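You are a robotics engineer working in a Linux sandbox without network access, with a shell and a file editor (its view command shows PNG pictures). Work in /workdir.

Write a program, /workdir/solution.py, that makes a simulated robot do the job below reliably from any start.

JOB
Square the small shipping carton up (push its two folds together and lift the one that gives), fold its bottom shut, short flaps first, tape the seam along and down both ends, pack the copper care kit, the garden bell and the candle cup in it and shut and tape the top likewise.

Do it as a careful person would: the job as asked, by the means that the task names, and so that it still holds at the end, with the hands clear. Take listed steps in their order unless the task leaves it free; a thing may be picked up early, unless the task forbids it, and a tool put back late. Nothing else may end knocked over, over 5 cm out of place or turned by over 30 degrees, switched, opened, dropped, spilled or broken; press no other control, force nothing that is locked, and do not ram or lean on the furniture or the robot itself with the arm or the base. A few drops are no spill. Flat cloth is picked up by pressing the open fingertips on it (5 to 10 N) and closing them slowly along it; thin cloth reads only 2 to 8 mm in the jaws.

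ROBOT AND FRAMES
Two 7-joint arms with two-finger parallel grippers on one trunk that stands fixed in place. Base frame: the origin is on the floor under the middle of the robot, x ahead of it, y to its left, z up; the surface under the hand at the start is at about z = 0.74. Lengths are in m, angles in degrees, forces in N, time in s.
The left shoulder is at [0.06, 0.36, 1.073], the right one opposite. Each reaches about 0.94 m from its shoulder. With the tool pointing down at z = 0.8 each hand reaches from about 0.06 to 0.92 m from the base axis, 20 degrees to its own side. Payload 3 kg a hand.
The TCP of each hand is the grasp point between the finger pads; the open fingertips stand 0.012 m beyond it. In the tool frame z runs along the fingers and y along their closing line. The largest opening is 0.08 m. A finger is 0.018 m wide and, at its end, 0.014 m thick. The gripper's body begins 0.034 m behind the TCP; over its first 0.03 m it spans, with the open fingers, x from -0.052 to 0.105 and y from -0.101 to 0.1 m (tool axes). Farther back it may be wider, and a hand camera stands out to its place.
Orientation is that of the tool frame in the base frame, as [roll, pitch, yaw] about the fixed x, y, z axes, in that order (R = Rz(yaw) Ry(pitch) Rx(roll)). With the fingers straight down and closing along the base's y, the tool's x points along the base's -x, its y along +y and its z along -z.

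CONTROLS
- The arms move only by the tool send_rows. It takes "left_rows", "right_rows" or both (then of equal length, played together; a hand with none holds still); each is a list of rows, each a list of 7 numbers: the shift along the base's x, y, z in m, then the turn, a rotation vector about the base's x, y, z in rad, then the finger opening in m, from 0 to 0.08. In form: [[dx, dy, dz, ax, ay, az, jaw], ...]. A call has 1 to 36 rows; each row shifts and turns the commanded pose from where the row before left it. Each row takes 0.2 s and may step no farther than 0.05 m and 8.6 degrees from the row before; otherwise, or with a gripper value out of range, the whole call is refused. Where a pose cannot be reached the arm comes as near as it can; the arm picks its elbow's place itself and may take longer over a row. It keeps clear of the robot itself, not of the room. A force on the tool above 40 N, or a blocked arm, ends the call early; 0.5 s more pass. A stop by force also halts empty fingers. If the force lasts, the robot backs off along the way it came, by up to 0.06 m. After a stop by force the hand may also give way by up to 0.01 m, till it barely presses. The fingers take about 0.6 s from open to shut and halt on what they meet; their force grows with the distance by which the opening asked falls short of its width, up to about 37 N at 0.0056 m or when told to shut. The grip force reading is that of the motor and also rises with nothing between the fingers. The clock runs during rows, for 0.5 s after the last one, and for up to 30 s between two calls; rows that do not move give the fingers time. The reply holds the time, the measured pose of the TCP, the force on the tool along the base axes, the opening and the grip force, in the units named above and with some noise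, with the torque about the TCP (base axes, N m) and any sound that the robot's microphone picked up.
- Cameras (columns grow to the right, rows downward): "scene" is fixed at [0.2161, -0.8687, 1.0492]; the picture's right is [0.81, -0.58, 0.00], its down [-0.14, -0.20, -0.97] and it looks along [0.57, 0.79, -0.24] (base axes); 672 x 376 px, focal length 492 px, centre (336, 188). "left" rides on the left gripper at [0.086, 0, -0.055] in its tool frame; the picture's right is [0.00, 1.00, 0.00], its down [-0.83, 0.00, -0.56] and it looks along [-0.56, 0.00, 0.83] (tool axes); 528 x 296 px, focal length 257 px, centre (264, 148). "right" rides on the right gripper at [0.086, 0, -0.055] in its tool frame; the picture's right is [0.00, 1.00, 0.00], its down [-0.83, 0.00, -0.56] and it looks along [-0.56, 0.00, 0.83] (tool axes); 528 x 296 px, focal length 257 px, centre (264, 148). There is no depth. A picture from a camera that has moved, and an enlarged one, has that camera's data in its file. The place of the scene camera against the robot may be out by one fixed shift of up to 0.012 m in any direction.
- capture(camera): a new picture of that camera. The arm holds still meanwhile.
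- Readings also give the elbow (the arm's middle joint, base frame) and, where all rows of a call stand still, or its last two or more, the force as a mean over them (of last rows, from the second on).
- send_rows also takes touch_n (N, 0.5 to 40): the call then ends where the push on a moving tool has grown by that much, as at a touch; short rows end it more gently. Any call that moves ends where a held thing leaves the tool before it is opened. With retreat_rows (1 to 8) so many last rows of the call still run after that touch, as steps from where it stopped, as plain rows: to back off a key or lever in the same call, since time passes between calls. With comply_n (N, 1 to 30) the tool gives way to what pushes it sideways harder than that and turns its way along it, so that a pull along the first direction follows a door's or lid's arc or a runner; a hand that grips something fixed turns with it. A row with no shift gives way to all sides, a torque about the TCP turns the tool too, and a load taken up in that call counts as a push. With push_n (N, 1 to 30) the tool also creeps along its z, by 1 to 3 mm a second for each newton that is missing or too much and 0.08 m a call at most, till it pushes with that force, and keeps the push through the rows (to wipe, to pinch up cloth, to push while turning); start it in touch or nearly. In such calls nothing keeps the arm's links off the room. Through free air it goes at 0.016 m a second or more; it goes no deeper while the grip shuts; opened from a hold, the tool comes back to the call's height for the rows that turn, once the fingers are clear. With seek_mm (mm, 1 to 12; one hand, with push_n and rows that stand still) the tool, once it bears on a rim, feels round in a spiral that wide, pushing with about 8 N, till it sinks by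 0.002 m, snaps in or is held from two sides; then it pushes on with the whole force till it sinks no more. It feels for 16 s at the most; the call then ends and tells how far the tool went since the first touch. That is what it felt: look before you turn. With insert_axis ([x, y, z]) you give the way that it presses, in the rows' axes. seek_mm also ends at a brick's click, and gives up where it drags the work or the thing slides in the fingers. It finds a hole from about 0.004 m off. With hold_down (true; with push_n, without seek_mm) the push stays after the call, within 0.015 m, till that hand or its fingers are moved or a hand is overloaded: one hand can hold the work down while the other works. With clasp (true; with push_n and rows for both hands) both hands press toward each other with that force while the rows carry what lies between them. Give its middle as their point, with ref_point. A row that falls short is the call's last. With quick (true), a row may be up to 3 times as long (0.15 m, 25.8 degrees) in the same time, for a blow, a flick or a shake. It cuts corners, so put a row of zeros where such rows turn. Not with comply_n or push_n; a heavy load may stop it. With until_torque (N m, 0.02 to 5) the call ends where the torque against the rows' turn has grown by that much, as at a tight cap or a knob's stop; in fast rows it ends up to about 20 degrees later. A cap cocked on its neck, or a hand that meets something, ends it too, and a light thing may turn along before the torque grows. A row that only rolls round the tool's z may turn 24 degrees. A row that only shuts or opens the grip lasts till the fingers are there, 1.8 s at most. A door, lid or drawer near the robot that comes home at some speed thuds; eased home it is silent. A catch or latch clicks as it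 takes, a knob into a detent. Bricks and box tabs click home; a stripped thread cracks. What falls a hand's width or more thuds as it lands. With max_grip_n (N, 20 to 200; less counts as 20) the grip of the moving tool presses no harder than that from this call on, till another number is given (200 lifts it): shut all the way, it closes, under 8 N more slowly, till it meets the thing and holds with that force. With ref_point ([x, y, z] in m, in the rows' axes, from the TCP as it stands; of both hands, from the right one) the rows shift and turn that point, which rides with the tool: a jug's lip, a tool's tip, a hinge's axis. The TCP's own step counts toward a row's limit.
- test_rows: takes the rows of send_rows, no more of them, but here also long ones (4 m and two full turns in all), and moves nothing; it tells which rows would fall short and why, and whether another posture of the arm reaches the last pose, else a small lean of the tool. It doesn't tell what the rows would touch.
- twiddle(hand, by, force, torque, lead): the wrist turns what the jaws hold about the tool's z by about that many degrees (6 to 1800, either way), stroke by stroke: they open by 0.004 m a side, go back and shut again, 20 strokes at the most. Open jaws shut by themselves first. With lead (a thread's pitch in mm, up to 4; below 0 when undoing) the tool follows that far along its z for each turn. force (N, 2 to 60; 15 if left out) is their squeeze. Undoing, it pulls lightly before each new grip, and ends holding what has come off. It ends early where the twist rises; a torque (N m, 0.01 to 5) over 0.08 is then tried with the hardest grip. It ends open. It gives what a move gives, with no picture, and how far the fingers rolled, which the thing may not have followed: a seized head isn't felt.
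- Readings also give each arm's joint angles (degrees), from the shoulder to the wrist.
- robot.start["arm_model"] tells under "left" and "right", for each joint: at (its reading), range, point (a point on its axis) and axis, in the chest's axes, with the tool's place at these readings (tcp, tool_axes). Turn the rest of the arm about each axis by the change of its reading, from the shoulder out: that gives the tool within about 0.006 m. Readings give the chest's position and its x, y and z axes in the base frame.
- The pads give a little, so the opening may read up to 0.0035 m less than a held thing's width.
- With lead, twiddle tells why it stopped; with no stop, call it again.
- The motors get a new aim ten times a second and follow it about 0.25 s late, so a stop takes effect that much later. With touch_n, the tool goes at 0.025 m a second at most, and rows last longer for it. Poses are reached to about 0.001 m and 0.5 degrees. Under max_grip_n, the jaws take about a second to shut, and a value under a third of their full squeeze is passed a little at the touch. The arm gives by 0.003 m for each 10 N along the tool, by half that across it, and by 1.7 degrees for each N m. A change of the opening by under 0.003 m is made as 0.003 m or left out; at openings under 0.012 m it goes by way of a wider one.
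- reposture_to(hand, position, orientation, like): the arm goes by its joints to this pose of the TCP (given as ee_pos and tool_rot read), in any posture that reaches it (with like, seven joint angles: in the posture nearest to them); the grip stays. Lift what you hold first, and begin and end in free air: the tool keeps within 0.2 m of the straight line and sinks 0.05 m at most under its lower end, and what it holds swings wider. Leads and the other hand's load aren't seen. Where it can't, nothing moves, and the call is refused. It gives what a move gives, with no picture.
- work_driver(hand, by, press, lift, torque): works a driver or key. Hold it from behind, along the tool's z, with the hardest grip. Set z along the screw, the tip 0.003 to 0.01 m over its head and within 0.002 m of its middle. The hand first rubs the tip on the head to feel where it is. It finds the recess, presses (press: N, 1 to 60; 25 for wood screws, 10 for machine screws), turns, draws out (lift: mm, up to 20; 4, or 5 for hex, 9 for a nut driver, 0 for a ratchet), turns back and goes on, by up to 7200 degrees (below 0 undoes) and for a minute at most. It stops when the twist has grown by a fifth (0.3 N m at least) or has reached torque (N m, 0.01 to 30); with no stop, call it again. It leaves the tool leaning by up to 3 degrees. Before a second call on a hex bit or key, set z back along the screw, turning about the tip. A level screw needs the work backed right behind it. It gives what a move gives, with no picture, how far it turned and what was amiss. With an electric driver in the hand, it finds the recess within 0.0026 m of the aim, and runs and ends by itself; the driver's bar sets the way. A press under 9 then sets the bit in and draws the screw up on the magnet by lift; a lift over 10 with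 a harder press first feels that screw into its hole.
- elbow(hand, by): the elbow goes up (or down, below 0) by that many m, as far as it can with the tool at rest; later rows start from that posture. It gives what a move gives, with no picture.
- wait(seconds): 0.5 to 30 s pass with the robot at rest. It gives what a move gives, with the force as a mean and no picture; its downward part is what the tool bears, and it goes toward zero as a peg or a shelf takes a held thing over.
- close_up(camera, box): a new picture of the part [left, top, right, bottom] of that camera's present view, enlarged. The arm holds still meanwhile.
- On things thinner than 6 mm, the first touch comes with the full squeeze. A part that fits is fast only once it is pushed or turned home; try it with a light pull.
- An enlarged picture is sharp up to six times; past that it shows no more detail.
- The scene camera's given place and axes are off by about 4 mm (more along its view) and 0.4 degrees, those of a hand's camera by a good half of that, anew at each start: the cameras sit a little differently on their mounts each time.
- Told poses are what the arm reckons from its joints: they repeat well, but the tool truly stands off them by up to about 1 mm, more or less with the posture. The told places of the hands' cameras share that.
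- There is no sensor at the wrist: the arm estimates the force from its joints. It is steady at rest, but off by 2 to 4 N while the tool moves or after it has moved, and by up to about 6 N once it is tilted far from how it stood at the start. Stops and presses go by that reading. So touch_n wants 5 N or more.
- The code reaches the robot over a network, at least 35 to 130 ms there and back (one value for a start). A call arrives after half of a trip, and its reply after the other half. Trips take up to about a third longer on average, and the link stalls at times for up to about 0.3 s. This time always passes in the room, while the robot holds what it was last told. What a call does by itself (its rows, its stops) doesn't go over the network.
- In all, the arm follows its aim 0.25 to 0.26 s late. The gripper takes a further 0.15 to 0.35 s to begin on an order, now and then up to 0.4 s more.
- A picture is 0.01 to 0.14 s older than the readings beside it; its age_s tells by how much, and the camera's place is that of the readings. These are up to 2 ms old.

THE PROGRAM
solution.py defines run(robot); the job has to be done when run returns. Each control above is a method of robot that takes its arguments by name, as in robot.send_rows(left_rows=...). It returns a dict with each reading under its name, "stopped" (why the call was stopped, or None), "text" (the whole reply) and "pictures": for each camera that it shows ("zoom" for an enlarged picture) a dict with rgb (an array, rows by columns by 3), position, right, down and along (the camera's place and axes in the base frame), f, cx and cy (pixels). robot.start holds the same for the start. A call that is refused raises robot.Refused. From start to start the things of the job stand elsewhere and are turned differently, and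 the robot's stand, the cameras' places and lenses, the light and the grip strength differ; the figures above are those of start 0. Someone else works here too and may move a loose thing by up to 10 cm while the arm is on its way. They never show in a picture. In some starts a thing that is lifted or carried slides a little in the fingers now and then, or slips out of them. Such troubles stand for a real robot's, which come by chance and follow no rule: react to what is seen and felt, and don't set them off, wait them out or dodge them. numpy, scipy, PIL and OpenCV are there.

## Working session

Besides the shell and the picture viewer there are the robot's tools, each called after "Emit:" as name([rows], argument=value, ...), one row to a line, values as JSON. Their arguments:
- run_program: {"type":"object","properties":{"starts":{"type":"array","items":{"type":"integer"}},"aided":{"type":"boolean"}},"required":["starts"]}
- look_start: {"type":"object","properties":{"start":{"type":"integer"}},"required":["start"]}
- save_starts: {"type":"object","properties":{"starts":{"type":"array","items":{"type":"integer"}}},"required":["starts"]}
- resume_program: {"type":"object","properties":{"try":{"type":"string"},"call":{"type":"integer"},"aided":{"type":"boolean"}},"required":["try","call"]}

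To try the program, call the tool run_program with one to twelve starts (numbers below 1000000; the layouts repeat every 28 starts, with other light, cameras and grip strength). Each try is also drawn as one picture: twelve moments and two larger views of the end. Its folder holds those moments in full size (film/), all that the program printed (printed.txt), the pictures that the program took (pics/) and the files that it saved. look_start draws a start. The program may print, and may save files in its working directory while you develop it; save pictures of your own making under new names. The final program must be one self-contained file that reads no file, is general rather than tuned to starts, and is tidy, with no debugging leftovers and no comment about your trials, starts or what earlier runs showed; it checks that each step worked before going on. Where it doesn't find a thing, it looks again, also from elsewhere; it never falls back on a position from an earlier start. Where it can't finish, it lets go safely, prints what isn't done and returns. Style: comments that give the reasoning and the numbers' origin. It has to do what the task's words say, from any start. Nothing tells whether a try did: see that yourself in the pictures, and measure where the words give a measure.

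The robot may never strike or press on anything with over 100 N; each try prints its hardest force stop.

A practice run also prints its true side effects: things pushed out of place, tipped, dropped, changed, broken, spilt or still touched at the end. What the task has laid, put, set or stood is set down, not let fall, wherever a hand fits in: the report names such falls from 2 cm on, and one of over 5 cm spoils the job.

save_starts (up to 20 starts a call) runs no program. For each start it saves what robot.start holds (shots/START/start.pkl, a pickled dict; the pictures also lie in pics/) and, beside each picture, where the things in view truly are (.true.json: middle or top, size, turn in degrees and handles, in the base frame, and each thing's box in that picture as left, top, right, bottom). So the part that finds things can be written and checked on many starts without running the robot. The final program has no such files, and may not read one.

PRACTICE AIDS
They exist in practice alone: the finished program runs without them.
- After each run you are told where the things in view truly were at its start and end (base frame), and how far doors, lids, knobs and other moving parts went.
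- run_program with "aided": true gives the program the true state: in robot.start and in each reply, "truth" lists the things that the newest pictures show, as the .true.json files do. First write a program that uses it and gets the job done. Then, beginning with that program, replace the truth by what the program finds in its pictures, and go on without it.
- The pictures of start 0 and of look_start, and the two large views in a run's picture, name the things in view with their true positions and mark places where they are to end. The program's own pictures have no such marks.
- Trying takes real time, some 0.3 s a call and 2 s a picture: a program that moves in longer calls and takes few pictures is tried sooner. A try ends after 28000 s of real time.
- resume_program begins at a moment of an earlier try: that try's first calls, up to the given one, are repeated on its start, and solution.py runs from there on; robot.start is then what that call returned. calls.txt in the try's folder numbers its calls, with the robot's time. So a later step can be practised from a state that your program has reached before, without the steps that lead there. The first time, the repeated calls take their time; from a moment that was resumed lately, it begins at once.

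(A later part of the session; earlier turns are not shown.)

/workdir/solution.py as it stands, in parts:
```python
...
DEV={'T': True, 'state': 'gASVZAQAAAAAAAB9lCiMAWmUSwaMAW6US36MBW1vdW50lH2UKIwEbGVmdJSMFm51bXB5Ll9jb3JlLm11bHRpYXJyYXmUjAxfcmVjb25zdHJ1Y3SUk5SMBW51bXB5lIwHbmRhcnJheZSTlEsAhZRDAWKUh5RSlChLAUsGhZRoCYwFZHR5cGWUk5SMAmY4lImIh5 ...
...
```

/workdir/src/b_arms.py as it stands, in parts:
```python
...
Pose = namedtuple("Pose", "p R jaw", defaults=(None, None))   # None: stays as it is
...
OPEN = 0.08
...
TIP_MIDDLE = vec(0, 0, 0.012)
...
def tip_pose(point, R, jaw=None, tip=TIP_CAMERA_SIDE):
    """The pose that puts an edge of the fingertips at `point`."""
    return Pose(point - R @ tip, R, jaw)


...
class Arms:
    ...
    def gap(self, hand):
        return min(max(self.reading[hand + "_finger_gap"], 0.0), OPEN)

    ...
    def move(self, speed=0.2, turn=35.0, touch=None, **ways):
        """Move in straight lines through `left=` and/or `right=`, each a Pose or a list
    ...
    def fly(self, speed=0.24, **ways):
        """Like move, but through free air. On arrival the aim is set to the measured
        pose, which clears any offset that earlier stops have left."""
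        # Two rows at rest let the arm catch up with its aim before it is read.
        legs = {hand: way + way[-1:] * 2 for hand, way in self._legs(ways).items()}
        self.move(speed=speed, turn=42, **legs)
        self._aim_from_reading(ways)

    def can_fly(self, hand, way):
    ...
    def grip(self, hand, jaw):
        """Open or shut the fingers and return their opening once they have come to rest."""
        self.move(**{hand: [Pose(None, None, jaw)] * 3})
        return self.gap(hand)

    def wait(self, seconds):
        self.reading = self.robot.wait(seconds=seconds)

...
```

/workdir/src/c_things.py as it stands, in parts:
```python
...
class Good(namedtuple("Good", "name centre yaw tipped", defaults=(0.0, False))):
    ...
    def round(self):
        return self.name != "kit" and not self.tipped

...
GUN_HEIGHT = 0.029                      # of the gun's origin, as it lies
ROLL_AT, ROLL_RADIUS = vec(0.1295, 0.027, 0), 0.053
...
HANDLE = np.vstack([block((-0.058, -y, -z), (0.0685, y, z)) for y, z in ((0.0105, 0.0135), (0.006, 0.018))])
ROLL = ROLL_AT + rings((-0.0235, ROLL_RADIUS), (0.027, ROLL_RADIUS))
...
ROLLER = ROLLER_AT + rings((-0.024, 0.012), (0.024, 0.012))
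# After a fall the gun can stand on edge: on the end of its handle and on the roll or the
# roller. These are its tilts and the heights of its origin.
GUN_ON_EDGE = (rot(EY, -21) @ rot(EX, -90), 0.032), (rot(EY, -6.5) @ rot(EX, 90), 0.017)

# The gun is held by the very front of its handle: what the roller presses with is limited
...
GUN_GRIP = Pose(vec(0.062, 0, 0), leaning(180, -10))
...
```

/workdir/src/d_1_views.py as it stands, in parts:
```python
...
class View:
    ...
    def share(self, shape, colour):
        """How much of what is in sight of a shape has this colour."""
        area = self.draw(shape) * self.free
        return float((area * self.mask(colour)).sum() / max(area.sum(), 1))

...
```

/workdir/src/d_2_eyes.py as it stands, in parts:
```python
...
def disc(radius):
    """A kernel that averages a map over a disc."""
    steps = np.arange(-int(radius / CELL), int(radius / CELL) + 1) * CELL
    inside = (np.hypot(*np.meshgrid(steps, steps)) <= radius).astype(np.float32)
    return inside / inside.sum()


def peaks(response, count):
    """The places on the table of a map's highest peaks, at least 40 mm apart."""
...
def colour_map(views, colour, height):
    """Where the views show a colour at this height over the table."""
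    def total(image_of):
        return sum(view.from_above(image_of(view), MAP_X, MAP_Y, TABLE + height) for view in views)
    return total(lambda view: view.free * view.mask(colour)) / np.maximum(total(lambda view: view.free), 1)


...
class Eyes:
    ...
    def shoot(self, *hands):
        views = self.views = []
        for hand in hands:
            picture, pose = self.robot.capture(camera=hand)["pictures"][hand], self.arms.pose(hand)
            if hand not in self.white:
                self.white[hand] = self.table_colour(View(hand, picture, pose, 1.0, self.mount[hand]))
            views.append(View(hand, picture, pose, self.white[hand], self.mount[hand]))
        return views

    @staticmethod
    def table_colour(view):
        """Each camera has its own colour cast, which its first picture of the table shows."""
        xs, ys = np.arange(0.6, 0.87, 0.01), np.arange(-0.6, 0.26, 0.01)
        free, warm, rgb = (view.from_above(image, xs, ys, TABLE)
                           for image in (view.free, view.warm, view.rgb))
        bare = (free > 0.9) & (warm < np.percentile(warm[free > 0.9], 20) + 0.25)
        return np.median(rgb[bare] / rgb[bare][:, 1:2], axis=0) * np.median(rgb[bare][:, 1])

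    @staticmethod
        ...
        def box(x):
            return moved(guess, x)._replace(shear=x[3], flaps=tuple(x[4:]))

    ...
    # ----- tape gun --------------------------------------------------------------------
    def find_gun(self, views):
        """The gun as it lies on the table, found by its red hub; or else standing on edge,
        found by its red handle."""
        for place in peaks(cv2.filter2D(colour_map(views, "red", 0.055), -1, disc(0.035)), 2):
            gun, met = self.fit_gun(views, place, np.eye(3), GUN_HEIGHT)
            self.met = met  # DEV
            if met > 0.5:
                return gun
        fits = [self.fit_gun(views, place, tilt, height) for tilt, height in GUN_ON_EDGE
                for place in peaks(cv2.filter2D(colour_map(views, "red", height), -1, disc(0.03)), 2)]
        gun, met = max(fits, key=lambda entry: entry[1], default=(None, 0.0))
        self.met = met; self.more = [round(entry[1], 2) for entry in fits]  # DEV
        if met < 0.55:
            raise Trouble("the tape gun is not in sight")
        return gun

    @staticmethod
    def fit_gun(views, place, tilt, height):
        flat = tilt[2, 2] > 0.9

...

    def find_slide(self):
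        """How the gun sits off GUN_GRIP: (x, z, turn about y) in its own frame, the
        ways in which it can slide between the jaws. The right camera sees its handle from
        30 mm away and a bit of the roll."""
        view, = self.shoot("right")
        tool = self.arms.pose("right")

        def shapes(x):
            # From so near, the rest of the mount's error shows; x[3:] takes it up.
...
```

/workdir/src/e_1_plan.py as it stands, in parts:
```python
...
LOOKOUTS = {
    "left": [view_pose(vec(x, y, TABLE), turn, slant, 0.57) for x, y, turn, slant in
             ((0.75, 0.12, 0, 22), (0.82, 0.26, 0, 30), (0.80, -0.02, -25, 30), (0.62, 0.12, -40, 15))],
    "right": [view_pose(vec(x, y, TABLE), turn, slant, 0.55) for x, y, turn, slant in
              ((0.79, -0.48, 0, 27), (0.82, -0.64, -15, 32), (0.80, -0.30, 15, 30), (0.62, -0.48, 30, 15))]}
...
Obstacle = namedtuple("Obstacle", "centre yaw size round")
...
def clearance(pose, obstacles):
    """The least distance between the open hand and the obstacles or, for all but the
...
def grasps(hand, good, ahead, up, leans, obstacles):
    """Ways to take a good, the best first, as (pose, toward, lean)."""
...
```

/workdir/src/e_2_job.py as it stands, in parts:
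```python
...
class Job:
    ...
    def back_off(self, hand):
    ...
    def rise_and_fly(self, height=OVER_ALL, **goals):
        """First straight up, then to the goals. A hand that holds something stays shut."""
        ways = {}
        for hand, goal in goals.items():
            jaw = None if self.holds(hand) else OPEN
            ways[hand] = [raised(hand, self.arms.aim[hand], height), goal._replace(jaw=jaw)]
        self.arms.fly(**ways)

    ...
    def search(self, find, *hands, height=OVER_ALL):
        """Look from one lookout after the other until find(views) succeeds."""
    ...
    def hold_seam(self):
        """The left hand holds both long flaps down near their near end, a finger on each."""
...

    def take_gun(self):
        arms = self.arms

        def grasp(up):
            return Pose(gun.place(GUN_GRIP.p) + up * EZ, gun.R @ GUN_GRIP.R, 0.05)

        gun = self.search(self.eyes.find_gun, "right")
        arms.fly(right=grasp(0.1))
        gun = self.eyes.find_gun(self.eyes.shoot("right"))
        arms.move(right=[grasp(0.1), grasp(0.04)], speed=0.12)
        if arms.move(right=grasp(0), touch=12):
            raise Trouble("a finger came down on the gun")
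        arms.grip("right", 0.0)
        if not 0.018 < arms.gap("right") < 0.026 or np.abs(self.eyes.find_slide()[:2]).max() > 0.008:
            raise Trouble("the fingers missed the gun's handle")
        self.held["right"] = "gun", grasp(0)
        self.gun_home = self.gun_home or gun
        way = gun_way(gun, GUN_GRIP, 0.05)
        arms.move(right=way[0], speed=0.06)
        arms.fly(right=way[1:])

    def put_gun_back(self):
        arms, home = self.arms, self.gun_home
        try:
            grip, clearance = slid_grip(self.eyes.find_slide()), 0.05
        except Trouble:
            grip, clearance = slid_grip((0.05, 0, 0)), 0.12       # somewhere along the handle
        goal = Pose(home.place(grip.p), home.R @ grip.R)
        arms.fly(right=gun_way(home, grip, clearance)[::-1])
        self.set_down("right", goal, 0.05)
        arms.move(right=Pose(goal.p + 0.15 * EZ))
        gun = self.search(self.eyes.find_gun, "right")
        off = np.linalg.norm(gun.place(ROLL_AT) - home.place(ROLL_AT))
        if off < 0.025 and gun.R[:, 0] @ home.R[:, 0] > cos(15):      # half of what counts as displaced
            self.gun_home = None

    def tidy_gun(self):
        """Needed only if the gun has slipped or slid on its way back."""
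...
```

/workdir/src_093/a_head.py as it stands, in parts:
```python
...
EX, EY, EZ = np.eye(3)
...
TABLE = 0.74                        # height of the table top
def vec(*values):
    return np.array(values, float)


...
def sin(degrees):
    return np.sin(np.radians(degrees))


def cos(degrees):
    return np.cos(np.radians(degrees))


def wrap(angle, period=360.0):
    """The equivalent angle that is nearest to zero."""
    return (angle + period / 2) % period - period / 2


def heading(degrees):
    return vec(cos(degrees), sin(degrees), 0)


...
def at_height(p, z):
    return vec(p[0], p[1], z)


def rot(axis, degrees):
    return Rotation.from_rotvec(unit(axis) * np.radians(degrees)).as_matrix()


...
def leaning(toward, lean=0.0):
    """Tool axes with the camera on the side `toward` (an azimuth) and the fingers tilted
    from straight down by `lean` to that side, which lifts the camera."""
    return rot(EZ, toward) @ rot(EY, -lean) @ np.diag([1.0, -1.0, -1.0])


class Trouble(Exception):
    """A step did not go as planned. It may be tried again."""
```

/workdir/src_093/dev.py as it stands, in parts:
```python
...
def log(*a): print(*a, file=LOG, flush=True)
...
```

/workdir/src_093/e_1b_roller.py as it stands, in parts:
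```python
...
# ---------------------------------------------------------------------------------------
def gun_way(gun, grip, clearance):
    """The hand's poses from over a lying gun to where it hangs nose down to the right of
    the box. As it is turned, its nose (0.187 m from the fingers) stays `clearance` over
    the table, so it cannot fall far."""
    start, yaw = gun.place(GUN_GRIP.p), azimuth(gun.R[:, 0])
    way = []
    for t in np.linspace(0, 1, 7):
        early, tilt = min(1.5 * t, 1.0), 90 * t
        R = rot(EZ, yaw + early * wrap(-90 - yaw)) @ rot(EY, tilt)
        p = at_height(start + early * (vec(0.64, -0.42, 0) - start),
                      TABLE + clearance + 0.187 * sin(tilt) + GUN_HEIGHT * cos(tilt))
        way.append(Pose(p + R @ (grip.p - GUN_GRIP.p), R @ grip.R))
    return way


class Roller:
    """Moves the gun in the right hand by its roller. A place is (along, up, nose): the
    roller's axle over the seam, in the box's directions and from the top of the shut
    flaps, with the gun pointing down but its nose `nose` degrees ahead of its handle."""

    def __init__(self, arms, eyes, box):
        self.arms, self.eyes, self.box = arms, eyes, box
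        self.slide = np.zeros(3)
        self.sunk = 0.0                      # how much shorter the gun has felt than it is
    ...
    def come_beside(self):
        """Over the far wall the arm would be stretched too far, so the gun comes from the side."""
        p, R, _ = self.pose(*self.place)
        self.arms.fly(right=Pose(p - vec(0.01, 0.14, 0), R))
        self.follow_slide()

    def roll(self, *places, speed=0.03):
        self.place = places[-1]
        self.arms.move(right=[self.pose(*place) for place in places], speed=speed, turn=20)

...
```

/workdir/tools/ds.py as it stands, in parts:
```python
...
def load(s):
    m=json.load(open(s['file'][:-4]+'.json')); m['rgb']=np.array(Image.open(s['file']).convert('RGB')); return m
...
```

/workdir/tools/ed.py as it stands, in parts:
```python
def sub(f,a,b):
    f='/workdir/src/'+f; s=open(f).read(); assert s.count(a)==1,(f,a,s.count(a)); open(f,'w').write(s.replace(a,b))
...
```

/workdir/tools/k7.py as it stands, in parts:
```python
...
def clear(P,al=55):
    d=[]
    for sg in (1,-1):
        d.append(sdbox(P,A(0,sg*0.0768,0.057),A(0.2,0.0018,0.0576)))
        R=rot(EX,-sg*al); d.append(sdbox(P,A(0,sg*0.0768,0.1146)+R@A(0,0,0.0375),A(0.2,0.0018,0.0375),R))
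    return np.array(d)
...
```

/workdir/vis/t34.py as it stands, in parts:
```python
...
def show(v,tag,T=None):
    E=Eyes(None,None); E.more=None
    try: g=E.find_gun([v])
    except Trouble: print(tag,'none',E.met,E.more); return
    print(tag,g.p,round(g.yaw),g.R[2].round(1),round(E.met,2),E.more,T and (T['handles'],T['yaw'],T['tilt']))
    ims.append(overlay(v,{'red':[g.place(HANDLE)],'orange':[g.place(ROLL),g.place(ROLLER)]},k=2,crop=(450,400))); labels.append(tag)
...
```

View /workdir/v/a.png

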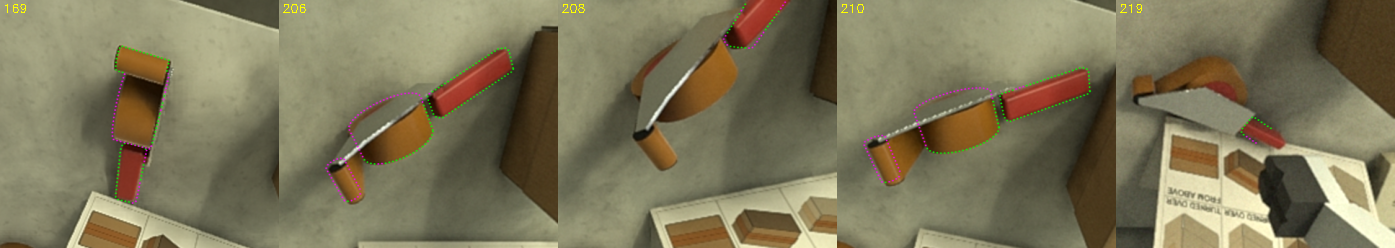

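```bash
cd /workdir && cat vis/t34.py; cat ex/t11.py; cat src/dev.py; cat tools/ed.py; cat vis/lib.py; ls runs | tail -15
```

```text
exec(open('/workdir/vis/lib.py').read())
ims=[];labels=[]
def show(v,tag,T=None):
    E=Eyes(None,None); E.more=None
    try: g=E.find_gun([v])
    except Trouble: print(tag,'none',E.met,E.more); return
    print(tag,g.p,round(g.yaw),g.R[2].round(1),round(E.met,2),E.more,T and (T['handles'],T['yaw'],T['tilt']))
    ims.append(overlay(v,{'red':[g.place(HANDLE)],'orange':[g.place(ROLL),g.place(ROLLER)]},k=2,crop=(450,400))); labels.append(tag)
r=saved('098')
for n in sorted(r.S)[-5:]: show(r.view(n),n,r.T(n).get('red tape gun'))
d='runs/093_start149/pics'; W=white_of(loadpic(d+'/003_right.png'))
for n in (206,208,210,212): show(blind_view(f'{d}/{n}_right.png',W)[0],n)
r=saved('082_start26')
for n in [n for n in sorted(r.S) if n>=197 and r.S[n]['who'].startswith('take_gun')][:4]: show(r.view(n),n,r.T(n).get('red tape gun'))
sheet(ims,cols=5,scale=0.62,labels=labels)
def experiment(job, spy):
    A = job.arms; spy.step = '6 tape'
    job.hold_seam()
    for k in DEV['ks']:
        DEV['drop'] = {'gun': [k]}; spy.carried['right'] = 0
        try:
            job.take_gun(); Roller(A, job.eyes, job.box).come_beside(); job.put_gun_back()
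        except Trouble as e: log(e)
        job.held.clear(); job.back_off('right'); A.wait(1)
        for i in (0, 2):
            job.rise_and_fly(right=LOOKOUTS['right'][i]); job.eyes.shoot('right')
        t = spy.truth['red tape gun']; print(k, {q: t[q] for q in ('centre', 'yaw', 'tilt', 'handles')})
        if t['tilt'] > 5:
            c = vec(*t['centre'])
            for turn, slant in ((0, 10), (-60, 40), (30, 40)):
                A.fly(right=view_pose(c, turn, slant, 0.3)); job.eyes.shoot('right')
            break

# ======================= development only =======================
import pickle, base64, traceback, sys
np.set_printoptions(precision=4, suppress=True, linewidth=200)
LOG = open('log.txt', 'w')
def log(*a): print(*a, file=LOG, flush=True)
def fm(v, n=1): return '(' + ' '.join(f'{x:.{n}f}' for x in v) + ')'
class Spy:
    """counts calls, logs readings, keeps the truth"""
    def __init__(s, robot, n0):
        s.r = robot; s.start = robot.start; s.Refused = robot.Refused; s.n = n0; s.truth = {}; s.shots = []; s.step = ''; s.job = None; s.fresh = {}; s.carried = {}
    def __getattr__(s, name):
        f = getattr(s.r, name)
        def call(**kw):
            s.n += 1
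            cut = False
            if name == 'send_rows' and DEV.get('drop') and s.job:
                for h in HANDS:
                    held = s.job.held.get(h)
                    if not held: s.carried[h] = 0
                    elif h + '_rows' in kw and ('transfer' not in str([f.name for f in traceback.extract_stack()])) and DEV['drop'].get(held[0]) and any(q in s.step for q in DEV.get('dropin', ('pack', 'tape', 'gun'))):
                        rows = kw[h + '_rows']; k = DEV['drop'][held[0]][0] - s.carried[h]; s.carried[h] += len(rows)
                        if k < len(rows):
                            log('!! inject', held[0], DEV['drop'][held[0]].pop(0)); cut = True
                            k = min(max(k, 0), 32)
                            kw = {h + '_rows': rows[:k] + [(rows[k + j][:6] if k + j < len(rows) else [0] * 6) + [s.job.arms.gap(h) + 0.008] for j in range(3)]}
            r = f(**kw)
            if cut:
                s.n += 1; r = dict(s.r.send_rows(**{list(kw)[0]: [[0] * 7] * 4})); r['stopped'] = 'injected drop'
            fr = sys._getframe(1); who = []
            while fr:
                if (isinstance(fr.f_locals.get('self'), (Job, Roller)) or fr.f_code.co_name.startswith('tape_')) and fr.f_code.co_name not in ('roll', 'both', 'approach', 'rise_and_fly', 'search', 'confirm_box', 'find', 'attempt', '<lambda>'): who.append(f'{fr.f_code.co_name}:{fr.f_lineno}')
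                fr = fr.f_back
            who = '<'.join(who[:2])
            for t in r.get('truth') or []:
                k = t['name'].replace('small shipping carton', 'c').strip(); s.truth[k] = t; s.fresh[k] = s.n
            if name in ('capture', 'close_up'):
                a = s.job.arms
                s.shots.append(dict(n=s.n, cam=kw['camera'], step=s.step, who=who, truth=r.get('truth'), poses={h: tuple(a.pose(h)) for h in HANDS}))
            elif 'left_ee_pos' in r:
                hs = [h for h in HANDS if h + '_rows' in kw or kw.get('hand') == h] or HANDS
                extra = [l for l in r['text'].split('\n') if not l.startswith(('left_', 'right_', 'chest', 'time', 'left joints', 'right joints', 'stops so far'))]
                if name != 'test_rows':
                    log(f"{s.n} [{r['time']:.0f}] {who}", *[f"{h[0].upper()} p{fm(r[h+'_ee_pos'],3)} F{fm(r[h+'_ft_force'],0)} {'T'+fm(r[h+'_torque'],2)+' ' if DEV.get('T') else ''}g{r[h+'_finger_gap']*1000:.1f}{'/%.0f' % r[h+'_grip_force'] if DEV.get('T') else ''} q{fm(r[h+'_joint angles'],0)}" for h in hs], ' | '.join(extra)[:300])
            return r
        return call
NAMES = {'kit': 'copper care kit', 'bell': 'garden bell', 'cup': 'candle cup'}
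def true_flat(T):
    t = T['c']; yaw = wrap(t['yaw'] + 180)
    return Box('lying', at_height(vec(*t['centre']) - 0.075 * heading(yaw), TABLE), yaw, FLAT_SHEAR)
def true_box(T, guess):
    F = vec(*T['c']['centre']); yaw = guess.yaw + wrap(T['c']['yaw'] - guess.yaw, 180)
    s = heading(yaw); n = EZ if guess.stance == 'lying' else heading(yaw + 90)
    toleft = -heading(T['c']['yaw'])
    W = {k: vec(*T[f'c {k} wall']['centre']) for k in ('left', 'right', 'back') if f'c {k} wall' in T}
    th = next((T[f'c {k} wall']['now'] if k != 'back' else 180 - T[f'c {k} wall']['now'] for k in W), 90.0)
    sg = np.sign(((next(iter(W.values())) if W else guess.centre + 0.07 * EZ) - F) @ n)
    lp = sg * n * sin(th) - toleft * cos(th)
    cs = [F + HALF_SHORT * lp] + [w + {'left': -HALF_LONG * toleft, 'right': HALF_LONG * toleft, 'back': -HALF_SHORT * lp}[k] for k, w in W.items()]
    c = np.mean(cs, 0); shear = np.degrees(np.arcsin(sg * lp @ s))
    end = 'top' if guess.stance == 'upright' else 'bottom'
    names = ['left', 'right'][::int(np.sign(toleft @ s))] + ['back', 'front'][::int(sg)]
    return Box(guess.stance, at_height(c, TABLE), yaw, shear, tuple(T.get(f'c {w} {end} flap', {}).get('now', g) for w, g in zip(names, guess.flaps)))
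def true_good(T, name):
    t = T[NAMES[name]]
    return Good(name, at_height(t['centre'], TABLE), t['yaw'] if name == 'kit' else 0.0)
def true_gun(T):
    t = T['red tape gun']; return Gun(vec(*t['handles'][0]), rot(EZ, t['yaw']))
def true_slide(job, T):
    t = T.get('red tape gun')
    if not t: return ''
    p, R, _ = job.arms.pose('right'); G = R @ GUN_GRIP.R.T; o = p - G @ GUN_GRIP.p
    H = G.T @ (vec(*t['handles'][0]) - o); C = G.T @ (vec(*t['centre']) - o)
    return ' true ' + fm((H[0] * 1000, (H[2] + (C[2] - H[2]) * 0.062 / (C[0] - H[0])) * 1000, np.degrees((H[2] - C[2]) / (C[0] - H[0]))))
def sbox(b): return f'{b.stance} {fm(b.centre[:2],4)} yaw {b.yaw:.1f} shear {b.shear:.1f} flaps {fm(b.flaps,0)}'
class TruthEyes: pass
def watch(job, spy):
    """log each vision result beside the truth"""
    E = job.eyes
    def recent(): return {k: t for k, t in spy.truth.items() if spy.n - spy.fresh[k] < 3}
    def diff(a, b): return f'err {fm((a.centre - b.centre)[:2] * 1000)} {wrap(a.yaw - b.yaw, 180):.1f}'
    def show(name, r, a):
        T = recent(); met = f' met {getattr(E, "met", 0):.2f}'
        if name in ('find_flat', 'calibrate'): return sbox(r) + (' ' + diff(r, true_flat(T)) if 'c' in T else '') + (' mounts ' + ' '.join(fm(E.mount[h] * 1000) for h in HANDS) if name == 'calibrate' else '')
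        if name == 'find_box':
            t = true_box(T, r) if 'c' in T else None
            return sbox(r) + met + (f' {diff(r, t)} true shear {t.shear:.1f} flaps {fm(t.flaps, 0)} tilt {T["c"]["tilt"]}' if t else '')
        if name == 'find_good': return f'{r.name} {fm(r.centre[:2], 4)} {r.yaw:.0f} {"TIPPED" * r.tipped}' + met + (f' {diff(r, true_good(T, r.name))} tilt {T[NAMES[r.name]]["tilt"]}' if NAMES[r.name] in T else '')
        if name == 'find_gun':
            t = true_gun(T) if 'red tape gun' in T else None
            return f'{fm(r.p[:2], 4)} {azimuth(r.R[:, 0]):.1f}' + met + (f' err {fm((r.place(GUN_GRIP.p) - t.place(GUN_GRIP.p)) * 1000)} {wrap(azimuth(r.R[:, 0]) - azimuth(t.R[:, 0])):.1f}' if t else '')
        if name == 'find_slide': return fm(r * (1000, 1000, 1)) + met + true_slide(job, T)
        return str(r)
    def wrapped(name):
        f = getattr(E, name)
        def call(*a):
            try: r = f(*a)
            except Trouble as e: log('   >', name, 'TROUBLE', e, f'met {getattr(E, "met", 0):.2f}'); raise
            try: log('   >', name, show(name, r, a))
            except Exception as e: log('   >', name, r, repr(e))
            return r
        return call
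    for name in ('find_left_edge', 'find_flat', 'calibrate', 'find_box', 'has_moved', 'short_flap_angles', 'is_taped', 'is_in_box', 'find_good', 'find_gun', 'find_slide'): setattr(E, name, wrapped(name))
    if DEV.get('weak'):
        tg = job.take_gun
        def take_gun():
            spy.send_rows(right_rows=[[0, 0, 0, 0, 0, 0, job.arms.aim['right'].jaw]], max_grip_n=20 if spy.step.startswith('6') else 200); tg()
        job.take_gun = take_gun
    rec = job.recover
    def recover():
        log('!! recover', traceback.format_exc().strip().split('\n')[-1]); rec()
        if DEV.get('once'): raise RuntimeError('once')
    job.recover = recover
def plain(v):
    if hasattr(v, '_fields'): return ('NT', type(v).__name__, [plain(x) for x in v])
    if isinstance(v, dict): return {k: plain(x) for k, x in v.items()}
    return v
def unplain(v):
    if isinstance(v, tuple) and len(v) == 3 and isinstance(v[0], str) and v[0] == 'NT': return globals()[v[1]](*[unplain(x) for x in v[2]])
    if isinstance(v, dict): return {k: unplain(x) for k, x in v.items()}
    return v
def run(robot):
    st = pickle.loads(base64.b64decode(DEV['state'])) if DEV.get('state') else None
    spy = Spy(robot, st['n'] if st else 0); job = spy.job = Job(spy); states = {}; watch(job, spy)
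    if st:
        job.__dict__.update(unplain(st['job'])); job.left_edge = job.left_edge or job.table[1]; job.eyes.mount = st['mount']; job.eyes.white = st['white']
        for h in HANDS: job.arms.aim[h] = job.arms.aim[h]._replace(jaw=st['jaw'][h])
    try:
        if DEV.get('exp'):
            spy.n = DEV.get('n', spy.n); i = -1; experiment(job, spy)
        for i, (name, step) in enumerate(job.steps()):
            if DEV.get('exp') or st and i < st['i']: continue
            states[i] = dict(i=i, n=spy.n, mount=dict(job.eyes.mount), white=dict(job.eyes.white), jaw={h: job.arms.aim[h].jaw for h in HANDS}, job=plain({k: v for k, v in job.__dict__.items() if k not in ('arms', 'eyes', 'recover', 'take_gun')}))
            if i >= DEV.get('stop', 99): break
            spy.step = f'{i} {name}'; log(f'== {i} {name} (call {spy.n})')
            if not job.attempt(name, step): raise RuntimeError('gave up')
        print('ok', i, 'calls', spy.n)
    except Exception as e:
        print('FAILED', spy.step, 'call', spy.n, repr(e)[:150]); log(traceback.format_exc())
    pickle.dump(dict(states=states, shots=spy.shots, white=job.eyes.white, mount=job.eyes.mount), open('dev.pkl', 'wb'))
def sub(f,a,b):
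    f='/workdir/src/'+f; s=open(f).read(); assert s.count(a)==1,(f,a,s.count(a)); open(f,'w').write(s.replace(a,b))
A,B,C,V,E,P,R,J='a_head.py b_arms.py c_things.py d_1_views.py d_2_eyes.py e_1_plan.py e_1b_roller.py e_2_job.py'.split()
import sys,glob,json,os,pickle,time
sys.path.insert(0,'/workdir/tools'); os.chdir('/workdir')
import ds
from PIL import Image
SRC=''.join(open(f).read() for f in sorted(glob.glob('/workdir/src/[a-y]_*.py')))
exec(SRC)
np.set_printoptions(precision=4,suppress=True,linewidth=200)
_d=open('/workdir/src/dev.py').read()
exec(_d[_d.index("NAMES = "):_d.index("class TruthEyes")])
def fm(v, n=1): return '(' + ' '.join(f'{x:.{n}f}' for x in v) + ')'
def tdict(*truths):
    return {t['name'].replace('small shipping carton','c').strip():t for T in truths for t in (T or [])}
def loadpic(f):
    m=json.load(open(f[:-4]+'.json')); m['rgb']=np.array(Image.open(f).convert('RGB')); return m
def proj(m,P):
    d=np.atleast_2d(P)-np.array(m['position']); z=d@np.array(m['along'])
    return np.stack([m['cx']+m['f']*(d@np.array(m['right']))/z, m['cy']+m['f']*(d@np.array(m['down']))/z],1)
def sheet(ims,out='v/a.png',cols=3,scale=1.0,labels=None):
    ims=[cv2.resize(i,None,fx=scale,fy=scale,interpolation=cv2.INTER_AREA if scale<1 else cv2.INTER_CUBIC) if scale!=1 else i.copy() for i in ims]
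    h=max(i.shape[0] for i in ims); w=max(i.shape[1] for i in ims); R=(len(ims)+cols-1)//cols
    M=np.zeros((h*R,w*cols,3),np.uint8)
    for k,i in enumerate(ims):
        if i.ndim==2: i=np.dstack([i]*3)
        i=np.ascontiguousarray(i)
        if labels: cv2.putText(i,str(labels[k]),(3,12),0,0.4,(255,255,0),1)
        M[(k//cols)*h:(k//cols)*h+i.shape[0],(k%cols)*w:(k%cols)*w+i.shape[1]]=i
    Image.fromarray(M).save(out)
def white_of(m):
    rgb=m['rgb']+4.0; xs,ys=np.meshgrid(np.arange(0.6,0.87,0.01),np.arange(-0.6,0.26,0.01)); p=proj(m,np.column_stack([xs.ravel(),ys.ravel(),np.full(xs.size,0.74)])).astype(int)
    p=p[(p[:,0]>=0)&(p[:,0]<528)&(p[:,1]>=0)&(p[:,1]<210)]; c=rgb[p[:,1],p[:,0]]; c=c[np.log(c[:,0]/c[:,2])<0.5]
    return np.median(c/c[:,1:2],0)*np.median(c[:,1])
class Run:
    def __init__(s,run,white=None):
        s.S={x['n']:x for x in ds.shots(run)}; s.mount={h:np.zeros(6) for h in HANDS}
        s.white=white or {h:white_of(ds.load(next(x for x in s.S.values() if x['cam']==h))) for h in HANDS if any(x['cam']==h for x in s.S.values())}
    def view(s,n):
        x=s.S[n]; h=x['cam']; return View(h,ds.load(x),Pose(*x['poses'][h]),s.white[h],s.mount[h])
    def views(s,*ns): return [s.view(n) for n in ns]
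    def T(s,*ns): return tdict(*[s.S[n]['truth'] for n in ns])
def overlay(v,shapes,k=2,crop=None,wire=False):
    im=cv2.resize(v.picture['rgb'],None,fx=k,fy=k,interpolation=cv2.INTER_CUBIC)
    P=lambda p:(int(round(((p[0]+0.5)*k-0.5)*16)),int(round(((p[1]+0.5)*k-0.5)*16)))
    allp=[]
    for colour,shape in shapes.items():
        e,b,sp,n=v.outline(shape)
        if not len(sp): continue
        o=v.edges(sp,n,colour,2); allp.append(sp)
        for p,x in zip(sp,o): cv2.circle(im,P(p),12,(0,255,0) if abs(x)<1.5 else (255,0,255),-1,cv2.LINE_AA,4)
        if wire:
            for part in shape: cv2.polylines(im,[np.array([P(p) for p in cv2.convexHull(v.project(part).astype(np.float32))[:,0]])],True,(0,255,255),1,cv2.LINE_AA,4)
    if crop is None:
        for c in cv2.findContours((cv2.resize(v.free,None,fx=k,fy=k)<0.5).astype(np.uint8),cv2.RETR_LIST,cv2.CHAIN_APPROX_SIMPLE)[0]: cv2.polylines(im,[c],True,(0,0,255),1)
    else:
        allp=allp or [v.project(np.vstack(next(iter(shapes.values()))))]
        a=np.vstack(allp); c=(a.min(0)+a.max(0))/2*k; w,h=crop; x=int(np.clip(c[0]-w/2,0,im.shape[1]-w)); y=int(np.clip(c[1]-h/2,0,im.shape[0]-h)); im=im[y:y+h,x:x+w]
    return im
def calibrated(run,src=None):
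    r=Run(src or run); ns=[n for n,s in r.S.items() if 'calibrate' in s['who'] and s['cam']!='scene']; t=true_flat(r.T(*ns))
    x,q=fit(r.views(*ns),lambda x:{'brown':t._replace(centre=vec(x[0],x[1],TABLE),yaw=x[2]).shape()},[*t.centre[:2],t.yaw]+[0]*12,[0.02,0.02,5]+([0.005]*3+[0.002,0.002,0.003])*2,lambda x:{'left':x[3:9],'right':x[9:15]})
    R=Run(run,r.white); R.mount={'left':x[3:9],'right':x[9:15]}; return R
def saved(run):
    d=glob.glob(f'/workdir/runs/{run}*')[0]; D=pickle.load(open(d+'/dev.pkl','rb')); r=Run(run,D['white']); r.mount=dict(D['mount']); return r
class FakeArms:
    def __init__(s,x): s.x=x
    def pose(s,h): return Pose(*s.x['poses'][h])
def eyes_at(r,n):
    E=Eyes(None,FakeArms(r.S[n])); E.shoot=lambda *h:[r.view(n)]; E.mount=r.mount; return E
def blind_view(f,white,jaw=0.08,mount=np.zeros(6)):
    """a view and the tool pose from an unaided run's picture"""
    m=loadpic(f); A=np.array([m[k] for k in ('right','down','along')]); C=np.array([EY,np.cross(CAMERA_ALONG,EY),CAMERA_ALONG]); R=A.T@C
    pose=Pose(np.array(m['position'])-R@CAMERA_AT,R,jaw); return View(f[f.rindex('_')+1:-4],m,pose,white,mount),pose
093_start145
093_start146
093_start147
093_start148
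093_start149
093_start150
093_start151
094_start140
094_start141
094_start144
094_start148
095_start140
096_start148
097_start148
098_start148
```

```bash
cd /workdir && ls runs/093_start149 && for d in runs/0[6-9]*; do n=$(grep -c . $d/calls.txt 2>/dev/null); if [ "${n:-0}" -gt 300 ]; then t=$(grep -h "^Trying" $d/printed.txt | cut -c1-110 | head -2 | tr '\n' '|'); echo "$(basename $d) $n $t"; fi; done | awk 'NF>2' | cut -c1-230; for d in runs/0[6-9]*; do n=$(grep -c . $d/calls.txt 2>/dev/null); [ "${n:-0}" -gt 300 ] && echo x; done | wc -l
```

```text
calls.txt
film
film.png
pics
printed.txt
solution.py
069_start0 401 Trying to pack the bell: stopped in row 4 (left hand): the held thing left the tool; the commanded pose is now|
069_start9 429 Trying to tape the bottom: stopped in row 9 (right hand): the held thing left the tool; the commanded pose is |Trying to pack the bell: the bell is not where it was|
070_start1 401 Trying to pack the bell: the bell is not between the fingers|
070_start12 407 Trying to move the goods aside: a finger came down on the kit|
070_start2 388 Trying to pack the bell: a finger came down on the bell|
070_start4 380 Trying to pack the care kit: the kit is not between the fingers|
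071_start15 453 Trying to tape the top: the strip does not reach from wall to wall|
071_start18 427 Trying to square the carton up: stopped in row 5 (left hand): the force on the tool passed its limit at 40 N (|Trying to pack the bell: the bell is not where it was|
071_start19 369 Trying to move the goods aside: a finger came down on the kit|
071_start20 369 Trying to pack the bell: the bell is not between the fingers|
071_start23 388 Trying to square the carton up: stopped in row 5 (left hand): the force on the tool passed its limit at 40 N (|
071_start26 301 Trying to tape the bottom: the gun does not sit in the fingers as it should|Trying to tape the bottom: stopped in row 8 (right hand): the held thing left the tool; the commanded pose is |
071_start7 436 Trying to tape the top: the strip does not reach from wall to wall|
077_start26 471 Trying to tape the bottom: the strip does not reach from wall to wall|Trying to tape the bottom: stopped in row 9 (right hand): the held thing left the tool; the commanded pose is |
082_start16 486 Trying to tape the bottom: the strip does not reach from wall to wall|
082_start24 410 Trying to move the goods aside: the bell is not where it was|
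082_start27 431 Trying to move the goods aside: the kit is not between the fingers|
082_start35 422 Trying to tape the top: stopped in row 10 (right hand): the held thing left the tool; the commanded pose is no|
082_start43 471 Trying to move the goods aside: stopped in row 5 (left hand): the held thing left the tool; the commanded pose|Trying to tape the top: stopped in row 5 (right hand): the held thing left the tool; the commanded pose
082_start45 437 Trying to move the goods aside: a finger came down on the kit|
085_start26 429 Trying to move the goods aside: a finger came down on the cup|
085_start61 451 Trying to square the carton up: the flat carton does not slide into place|
085_start65 423 Trying to move the goods aside: the cup is not between the fingers|
085_start70 428 Trying to move the goods aside: the cup is not between the fingers|
086_start127 424 Trying to pack the cup: the cup is not between the fingers|
086_start133 305 Trying to pack the care kit: stopped in row 16 (left hand): the held thing left the tool; the commanded pose i|Trying to pack the care kit: stopped in row 5 (left hand): the held thing left the tool; the commanded
086_start134 437 Trying to move the goods aside: stopped in row 4 (left hand): the held thing left the tool; the commanded pose|
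086_start137 442 Trying to square the carton up: the flat carton does not slide into place|
086_start138 437 Trying to move the goods aside: stopped in row 9 (left hand): the held thing left the tool; the commanded pose|Trying to pack the cup: the cup is not between the fingers|
087_start58 349 Trying to pack the care kit: injected drop|Trying to pack the care kit: a pose was out of reach|
088_start58 521 Trying to pack the care kit: injected drop|Trying to pack the care kit: stopped in row 11 (right hand): the force on the tool passed its limit at 52 N (t|
089_start58 476 Trying to pack the care kit: injected drop|Trying to pack the care kit: injected drop|
091_start58 383 Trying to pack the care kit: injected fault|Trying to pack the bell: the bell is not in sight|
092_start58 402 Trying to pack the care kit: injected fault|Trying to pack the cup: the cup does not lie as it was seen|
093_start140 431 Trying to tape the top: a pose was out of reach|Trying to tape the top: a pose was out of reach|
093_start143 458 Trying to move the goods aside: stopped in row 5 (left hand): the held thing left the tool; the commanded pose|Trying to move the goods aside: stopped in row 5 (left hand): the held thing left the tool; the comman
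093_start147 483 Trying to tape the bottom: stopped in row 4 (right hand): the held thing left the tool; the commanded pose is |Trying to tape the top: stopped in row 5 (right hand): the held thing left the tool; the commanded pos
093_start148 416 Trying to square the carton up: stopped in row 5 (left hand): the force on the tool passed its limit at 40 N (|
093_start149 351 Trying to tape the bottom: stopped in row 13 (right hand): the held thing left the tool; the commanded pose is|Trying to tape the bottom: the tape gun is not in sight|
093_start150 450 Trying to tape the bottom: stopped in row 5 (right hand): the held thing left the tool; the commanded pose is |Trying to pack the bell: stopped in row 5 (left hand): the held thing left the tool; the commanded pos
093_start151 420 Trying to pack the care kit: a finger came down on the kit|
81
```

```bash
cd /workdir && cat > /tmp/q.py <<'E'
import glob,json,collections,numpy as np
D=collections.defaultdict(dict)
for f in glob.glob('shots/*/pics/*.true.json'):
    s=int(f.split('/')[1].replace('start',''))%28
    T=json.load(open(f)); T=T if isinstance(T,list) else T.get('things',T)
    for t in T:
        if 'wall' in t['name'] or 'flap' in t['name']: continue
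        D[t['name']][s]=t
for n,d in D.items():
    c=np.array([t.get('centre') or t.get('top') for t in d.values()]); y=np.array([t.get('yaw',0) for t in d.values()])
    print(n,len(d),c.min(0),c.max(0),y.min(),y.max(),next(iter(d.values())).get('size'))
g=D['red tape gun']; print([(round(t['handles'][0][0],2),round(t['handles'][0][1],2),round(t['yaw'])) for t in g.values()])
E
python3 /tmp/q.py; ls start0/pics
```

```text
small shipping carton 27 [ 0.648 -0.269  0.742] [ 0.76  -0.042  0.742] -113.0 -64.0 [0.22, 0.111, 0.004]
copper care kit 28 [ 0.596 -0.058  0.756] [0.888 0.345 0.756] -173.0 173.0 [0.092, 0.05, 0.032]
small shipping carton inside 28 [ 0.599 -0.275  0.818] [ 0.711 -0.054  0.818] -132.0 -64.0 [0.208, 0.138]
garden bell 28 [ 0.592 -0.053  0.765] [0.892 0.328 0.765] -163.0 176.0 [0.053, 0.053, 0.051]
candle cup 28 [ 0.55  -0.079  0.759] [0.895 0.282 0.759] -168.0 167.0 [0.049, 0.048, 0.038]
red tape gun 10 [ 0.699 -0.682  0.769] [ 0.774 -0.458  0.769] -7.0 19.0 [0.307, 0.125, 0.058]
carton leaflet 2 [ 0.997 -0.15   0.873] [ 1.029 -0.102  0.873] -90.0 -78.0 [0.42, 0.193, 0.265]
[(0.67, -0.58, 19), (0.62, -0.69, -7), (0.64, -0.59, 10), (0.61, -0.57, 17), (0.61, -0.69, 17), (0.64, -0.54, 10), (0.61, -0.49, 11), (0.64, -0.64, 10), (0.64, -0.69, 10), (0.69, -0.59, 10)]
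000_left.json
000_left.png
000_right.json
000_right.png
000_scene.json
000_scene.png
```

View /workdir/start0/pics/000_scene.png

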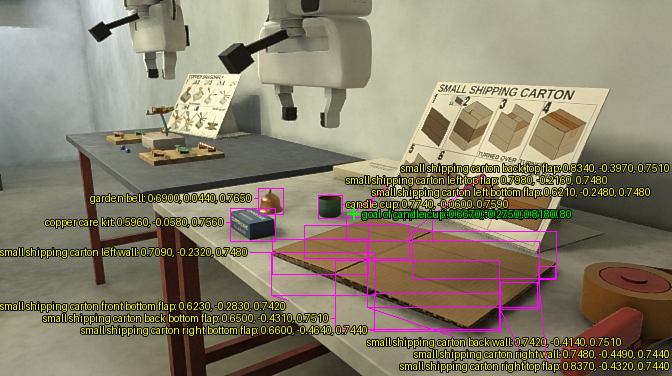

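```bash
cd /workdir && cat > /tmp/e.py <<'E'
exec(open('/workdir/tools/ed.py').read())
sub(C,'''# After a fall the gun can stand on edge: on the end of its handle and on the roll or the
# roller. These are its tilts and the heights of its origin.
GUN_ON_EDGE = (rot(EY, -21) @ rot(EX, -90), 0.032), (rot(EY, -6.5) @ rot(EX, 90), 0.017)
''','''# After a fall the gun can stand on edge, on the end of its handle and the rim of the roll.
ON_EDGE, ON_EDGE_HEIGHT = rot(EY, -21) @ rot(EX, -90), 0.032
''')
s=open('/workdir/src/'+E).read()
a=s.index("    def find_gun(self, views):"); b=s.index("    def find_slide(self):")
s=s[:a]+'''    def find_gun(self, views):
        """The gun as it lies on the table, found by its red hub; or else standing on edge,
        found by its red handle."""
        for place in peaks(cv2.filter2D(colour_map(views, "red", 0.055), -1, disc(0.035)), 2):
            gun, met = self.fit_gun(views, place, np.eye(3), GUN_HEIGHT)
            self.met = met  # DEV
            if met > 0.5:
                return gun
        for place in peaks(cv2.filter2D(colour_map(views, "red", ON_EDGE_HEIGHT), -1, disc(0.03)), 2):
            gun, met = self.fit_gun(views, place, ON_EDGE, ON_EDGE_HEIGHT)
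            handle, roller = gun.place(HANDLE), gun.place(ROLLER)
            self.met = met; self.more = [(round(view.share([handle], "red"), 2), round(view.share([roller], "orange"), 2), round(view.share([gun.place(ROLL)], "orange"), 2)) for view in views]  # DEV
            # The side plate hides much of the roll, so both ends of the gun have to show.
            if met > 0.3 and any(view.share([handle], "red") > 0.6 and view.share([roller], "orange") > 0.3
                                 for view in views):
                return gun
        raise Trouble("the tape gun is not in sight")

'''+s[s.index("    @staticmethod\n    def fit_gun"):]
open('/workdir/src/'+E,'w').write(s)
E
python3 /tmp/e.py && python3 vis/t34.py
```

```text
167 [ 0.8278 -0.4155  0.772 ] 178 [ 0.4 -0.9  0. ] 0.39 [(0.84, 0.52, 0.62)] ([[0.825, -0.419, 0.772]], 178.0, 90)
169 [ 0.8282 -0.4168  0.772 ] 179 [ 0.4 -0.9  0. ] 0.6 [(0.85, 0.78, 0.7)] ([[0.825, -0.419, 0.772]], 178.0, 90)
171 [ 0.8245 -0.4164  0.772 ] 178 [ 0.4 -0.9  0. ] 0.44 [(0.9, 0.81, 0.82)] ([[0.825, -0.419, 0.772]], 178.0, 90)
173 none 0.10810810810810811 [(0.44, 0.0, 0.24)]
175 none 0.2872340425531915 [(0.46, 0.0, 0.1)]
206 [ 0.6275 -0.2666  0.772 ] -63 [ 0.4 -0.9  0. ] 0.58 [(0.86, 0.5, 0.45)] None
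208 none 0.38 [(0.6, 0.0, 0.0)]
210 [ 0.6281 -0.2674  0.772 ] -62 [ 0.4 -0.9  0. ] 0.56 [(0.89, 0.54, 0.58)] None
212 none 0.14285714285714285 [(0.76, 0.0, 0.01)]
197 none 0.17857142857142858 [(0.33, 0.0, 0.0)]
199 none 0.05555555555555555 [(0.32, 0.0, 0.02)]
201 none 0.19230769230769232 [(0.25, 0.0, 0.0)]
219 none 0.23809523809523808 [(0.38, 0.0, 0.0)]
```

```bash
cd /workdir && cat > /tmp/e.py <<'E'
exec(open('/workdir/tools/ed.py').read())
s=open('/workdir/src/'+R).read()
a=s.index("def gun_way("); b=s.index("class Roller:")
s=s[:a]+'''CLEARING = vec(0.75, -0.54, TABLE)     # for its roll: here it is within reach and clear of the box


def gun_grasp(gun, up):
    return Pose(gun.place(GUN_GRIP.p) + up * EZ, gun.R @ GUN_GRIP.R, 0.05)


def gun_way(gun, grip, clearance):
    """The hand's poses from over a lying gun to where it hangs nose down to the right of
    the box. It is carried there level and then tilted. Its nose (0.187 m from the fingers)
    stays `clearance` over the table, so it cannot fall far."""
    stations = [(gun.place(GUN_GRIP.p), gun.yaw, 0)]
    stations += [(vec(0.64, -0.42, 0), -70 - 20 * tilt / 90, tilt) for tilt in range(0, 91, 15)]
    way = []
    for place, yaw, tilt in stations:
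        R = rot(EZ, yaw) @ rot(EY, tilt)
        p = at_height(place, TABLE + clearance + 0.187 * sin(tilt) + GUN_HEIGHT * cos(tilt))
        way.append(Pose(p + R @ (grip.p - GUN_GRIP.p), R @ grip.R))
    return way


'''+s[b:]
open('/workdir/src/'+R,'w').write(s)
s=open('/workdir/src/'+J).read()
a=s.index("    def take_gun(self):"); b=s.index("    def put_gun_back(self):")
s=s[:a]+'''    def box_and_hand(self):
        """What the right hand must avoid while the left one holds the seam."""
        return Obstacle(self.box.centre, self.box.yaw, (0.26, 0.18, 0.4), False)

    def is_free(self, way):
        return (min(clearance(pose, [self.box_and_hand()]) for pose in way) > 0.003 and
                self.arms.can_fly("right", way))

    def topple(self, gun):
        """Push a gun that stands on edge over onto its side plate, by the top of its roll.
        Returns whether there was a way to."""
        foot = at_height(gun.place(ROLL_AT), TABLE)
        for R in leaning(gun.yaw - 90, 35), leaning(gun.yaw + 90, -35):
            way = [tip_pose(foot + out * gun.R[:, 2] + up * EZ, R, 0.02, TIP_MIDDLE)
                   for out, up in ((0.06, 0.22), (0.06, 0.09), (-0.025, 0.09), (-0.025, 0.22))]
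            if self.is_free(way):
                self.arms.fly(right=way[:2])
                self.arms.move(right=way[2], speed=0.05)
                self.arms.move(right=way[3])
                return True
        return False

    def draw_out(self, gun):
        """Slide the gun by its handle into the clearing, with its nose turned forward as
        far as the wrist allows."""
        roll = at_height(gun.place(ROLL_AT), TABLE)
        head = Obstacle(roll + 0.03 * heading(gun.yaw), gun.yaw, (0.18, 0.12, 0.06 if gun.lies_flat else 0.16), False)
        for turn in np.clip(-gun.yaw, -vec(120, 60, 0), vec(120, 60, 0)):
            for along in (0.03, -0.03):
                p = gun.place(along * EX)
                handle = Obstacle(at_height(p, TABLE), gun.yaw, None, False)
                for grasp, _, _ in grasps("right", handle, 0, p[2] - TABLE, (-10, 10, 30), [self.box_and_hand(), head]):
                    way = [Pose(roll + t * (CLEARING - roll) + rot(EZ, t * turn) @ (grasp.p - roll) + up * EZ,
                                rot(EZ, t * turn) @ grasp.R)
                           for t, up in ((0, 0.15), (0, 0.04), (0, 0), (0.33, 0), (0.67, 0), (1, 0), (1, 0.15))]
                    if self.is_free(way):
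                        self.arms.fly(right=way[:2])
                        if self.arms.move(right=way[2], touch=12):
                            raise Trouble("a finger came down on the gun")
                        self.arms.grip("right", 0.0)
                        self.arms.move(right=way[3:6], speed=0.08, turn=25)
                        self.arms.grip("right", OPEN)
                        return self.arms.move(right=way[6])
        raise Trouble("there is no way to draw the gun out")

    def ready_gun(self):
        """The gun as it lies ready to be taken. If it has slipped out of the fingers, it may
        have to be laid flat or drawn out first. Turned farther left than 45 degrees, its
        nose would sweep past the box."""
        for _ in range(5):
            gun = self.search(self.eyes.find_gun, "right")
            if gun.lies_flat and -100 < gun.yaw < 45 and self.is_free([gun_grasp(gun, 0.1), gun_grasp(gun, 0)]):
                return gun
            self.gun_home = self.gun_home or gun
            if gun.lies_flat or not self.topple(gun):
                self.draw_out(gun)
        raise Trouble("the gun does not lie ready to be taken")

    def take_gun(self):
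        arms = self.arms
        arms.fly(right=gun_grasp(self.ready_gun(), 0.1))
        gun = self.eyes.find_gun(self.eyes.shoot("right"))
        if not gun.lies_flat:
            raise Trouble("the gun does not lie as it was seen")
        arms.move(right=[gun_grasp(gun, 0.1), gun_grasp(gun, 0.04)], speed=0.12)
        if arms.move(right=gun_grasp(gun, 0), touch=12):
            raise Trouble("a finger came down on the gun")
        arms.grip("right", 0.0)
        if not 0.018 < arms.gap("right") < 0.026 or np.abs(self.eyes.find_slide()[:2]).max() > 0.008:
            raise Trouble("the fingers missed the gun's handle")
        self.held["right"] = "gun", gun_grasp(gun, 0)
        self.gun_home = self.gun_home or gun
        way = gun_way(gun, GUN_GRIP, 0.05)
        arms.move(right=way[0], speed=0.06)
        arms.fly(right=way[1:])

'''+s[b:]
open('/workdir/src/'+J,'w').write(s)
sub(J,'''        if off < 0.025 and gun.R[:, 0] @ home.R[:, 0] > cos(15):      # half of what counts as displaced''',
'''        # Half of what counts as displaced.
        if gun.lies_flat and off < 0.025 and abs(wrap(gun.yaw - home.yaw)) < 15:''')
E
python3 /tmp/e.py; cat tools/build.py; cat > ex/t12.py <<'E'
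def experiment(job, spy):
    A = job.arms; spy.step = '6 tape'
    job.hold_seam()
    for k in DEV['ks']:
        DEV['drop'] = {'gun': [k]}; spy.carried['right'] = 0
        try:
            job.take_gun(); Roller(A, job.eyes, job.box).come_beside(); job.put_gun_back()
        except Trouble as e: log('TROUBLE', e); print(k, e)
        job.held.clear(); job.back_off('right'); A.wait(1)
        job.rise_and_fly(right=LOOKOUTS['right'][0]); job.eyes.shoot('right')
        t = spy.truth['red tape gun']; print(k, {q: t[q] for q in ('yaw', 'tilt', 'handles')})
    DEV['drop'] = {}
    job.tidy_gun()
E
python3 tools/build.py T from=094_start148:6 exp=ex/t12.py "ks=[8,14,18,21,23]"
```

```text
#!/usr/bin/env python3
"""build.py [truth] [stop=N] [from=RUN:STEP] [final]"""
import sys,glob,pickle,base64,os
os.chdir('/workdir'); a=sys.argv[1:]; DEV={}
for x in a:
    if x.startswith('stop='): DEV['stop']=int(x[5:])
    elif x.startswith('from='):
        r,i=x[5:].split(':'); d=glob.glob(f'runs/{r}*')[0]; st=pickle.load(open(d+'/dev.pkl','rb'))['states'][int(i)]
        DEV['state']=base64.b64encode(pickle.dumps(st)).decode(); print('resume',os.path.basename(d),'call',st['n'])
    elif x.startswith('exp='): EXP=open(x[4:]).read(); DEV['exp']=True
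    elif '=' in x: DEV[x.split('=')[0]]=eval(x.split('=',1)[1])
    else: DEV[x]=True
s=''.join(open(f).read() for f in sorted(glob.glob('src/[a-y]_*.py')))
if DEV.get('final'): s=''.join(l for l in s.splitlines(True) if not l.rstrip().endswith('# DEV'))
else: s+=f'\nDEV={DEV!r}\n'+open('src/dev.py').read()
if DEV.get('exp'): s+=EXP
compile(s,'solution.py','exec'); open('solution.py','w').write(s)
resume 094_start148 call 126
```

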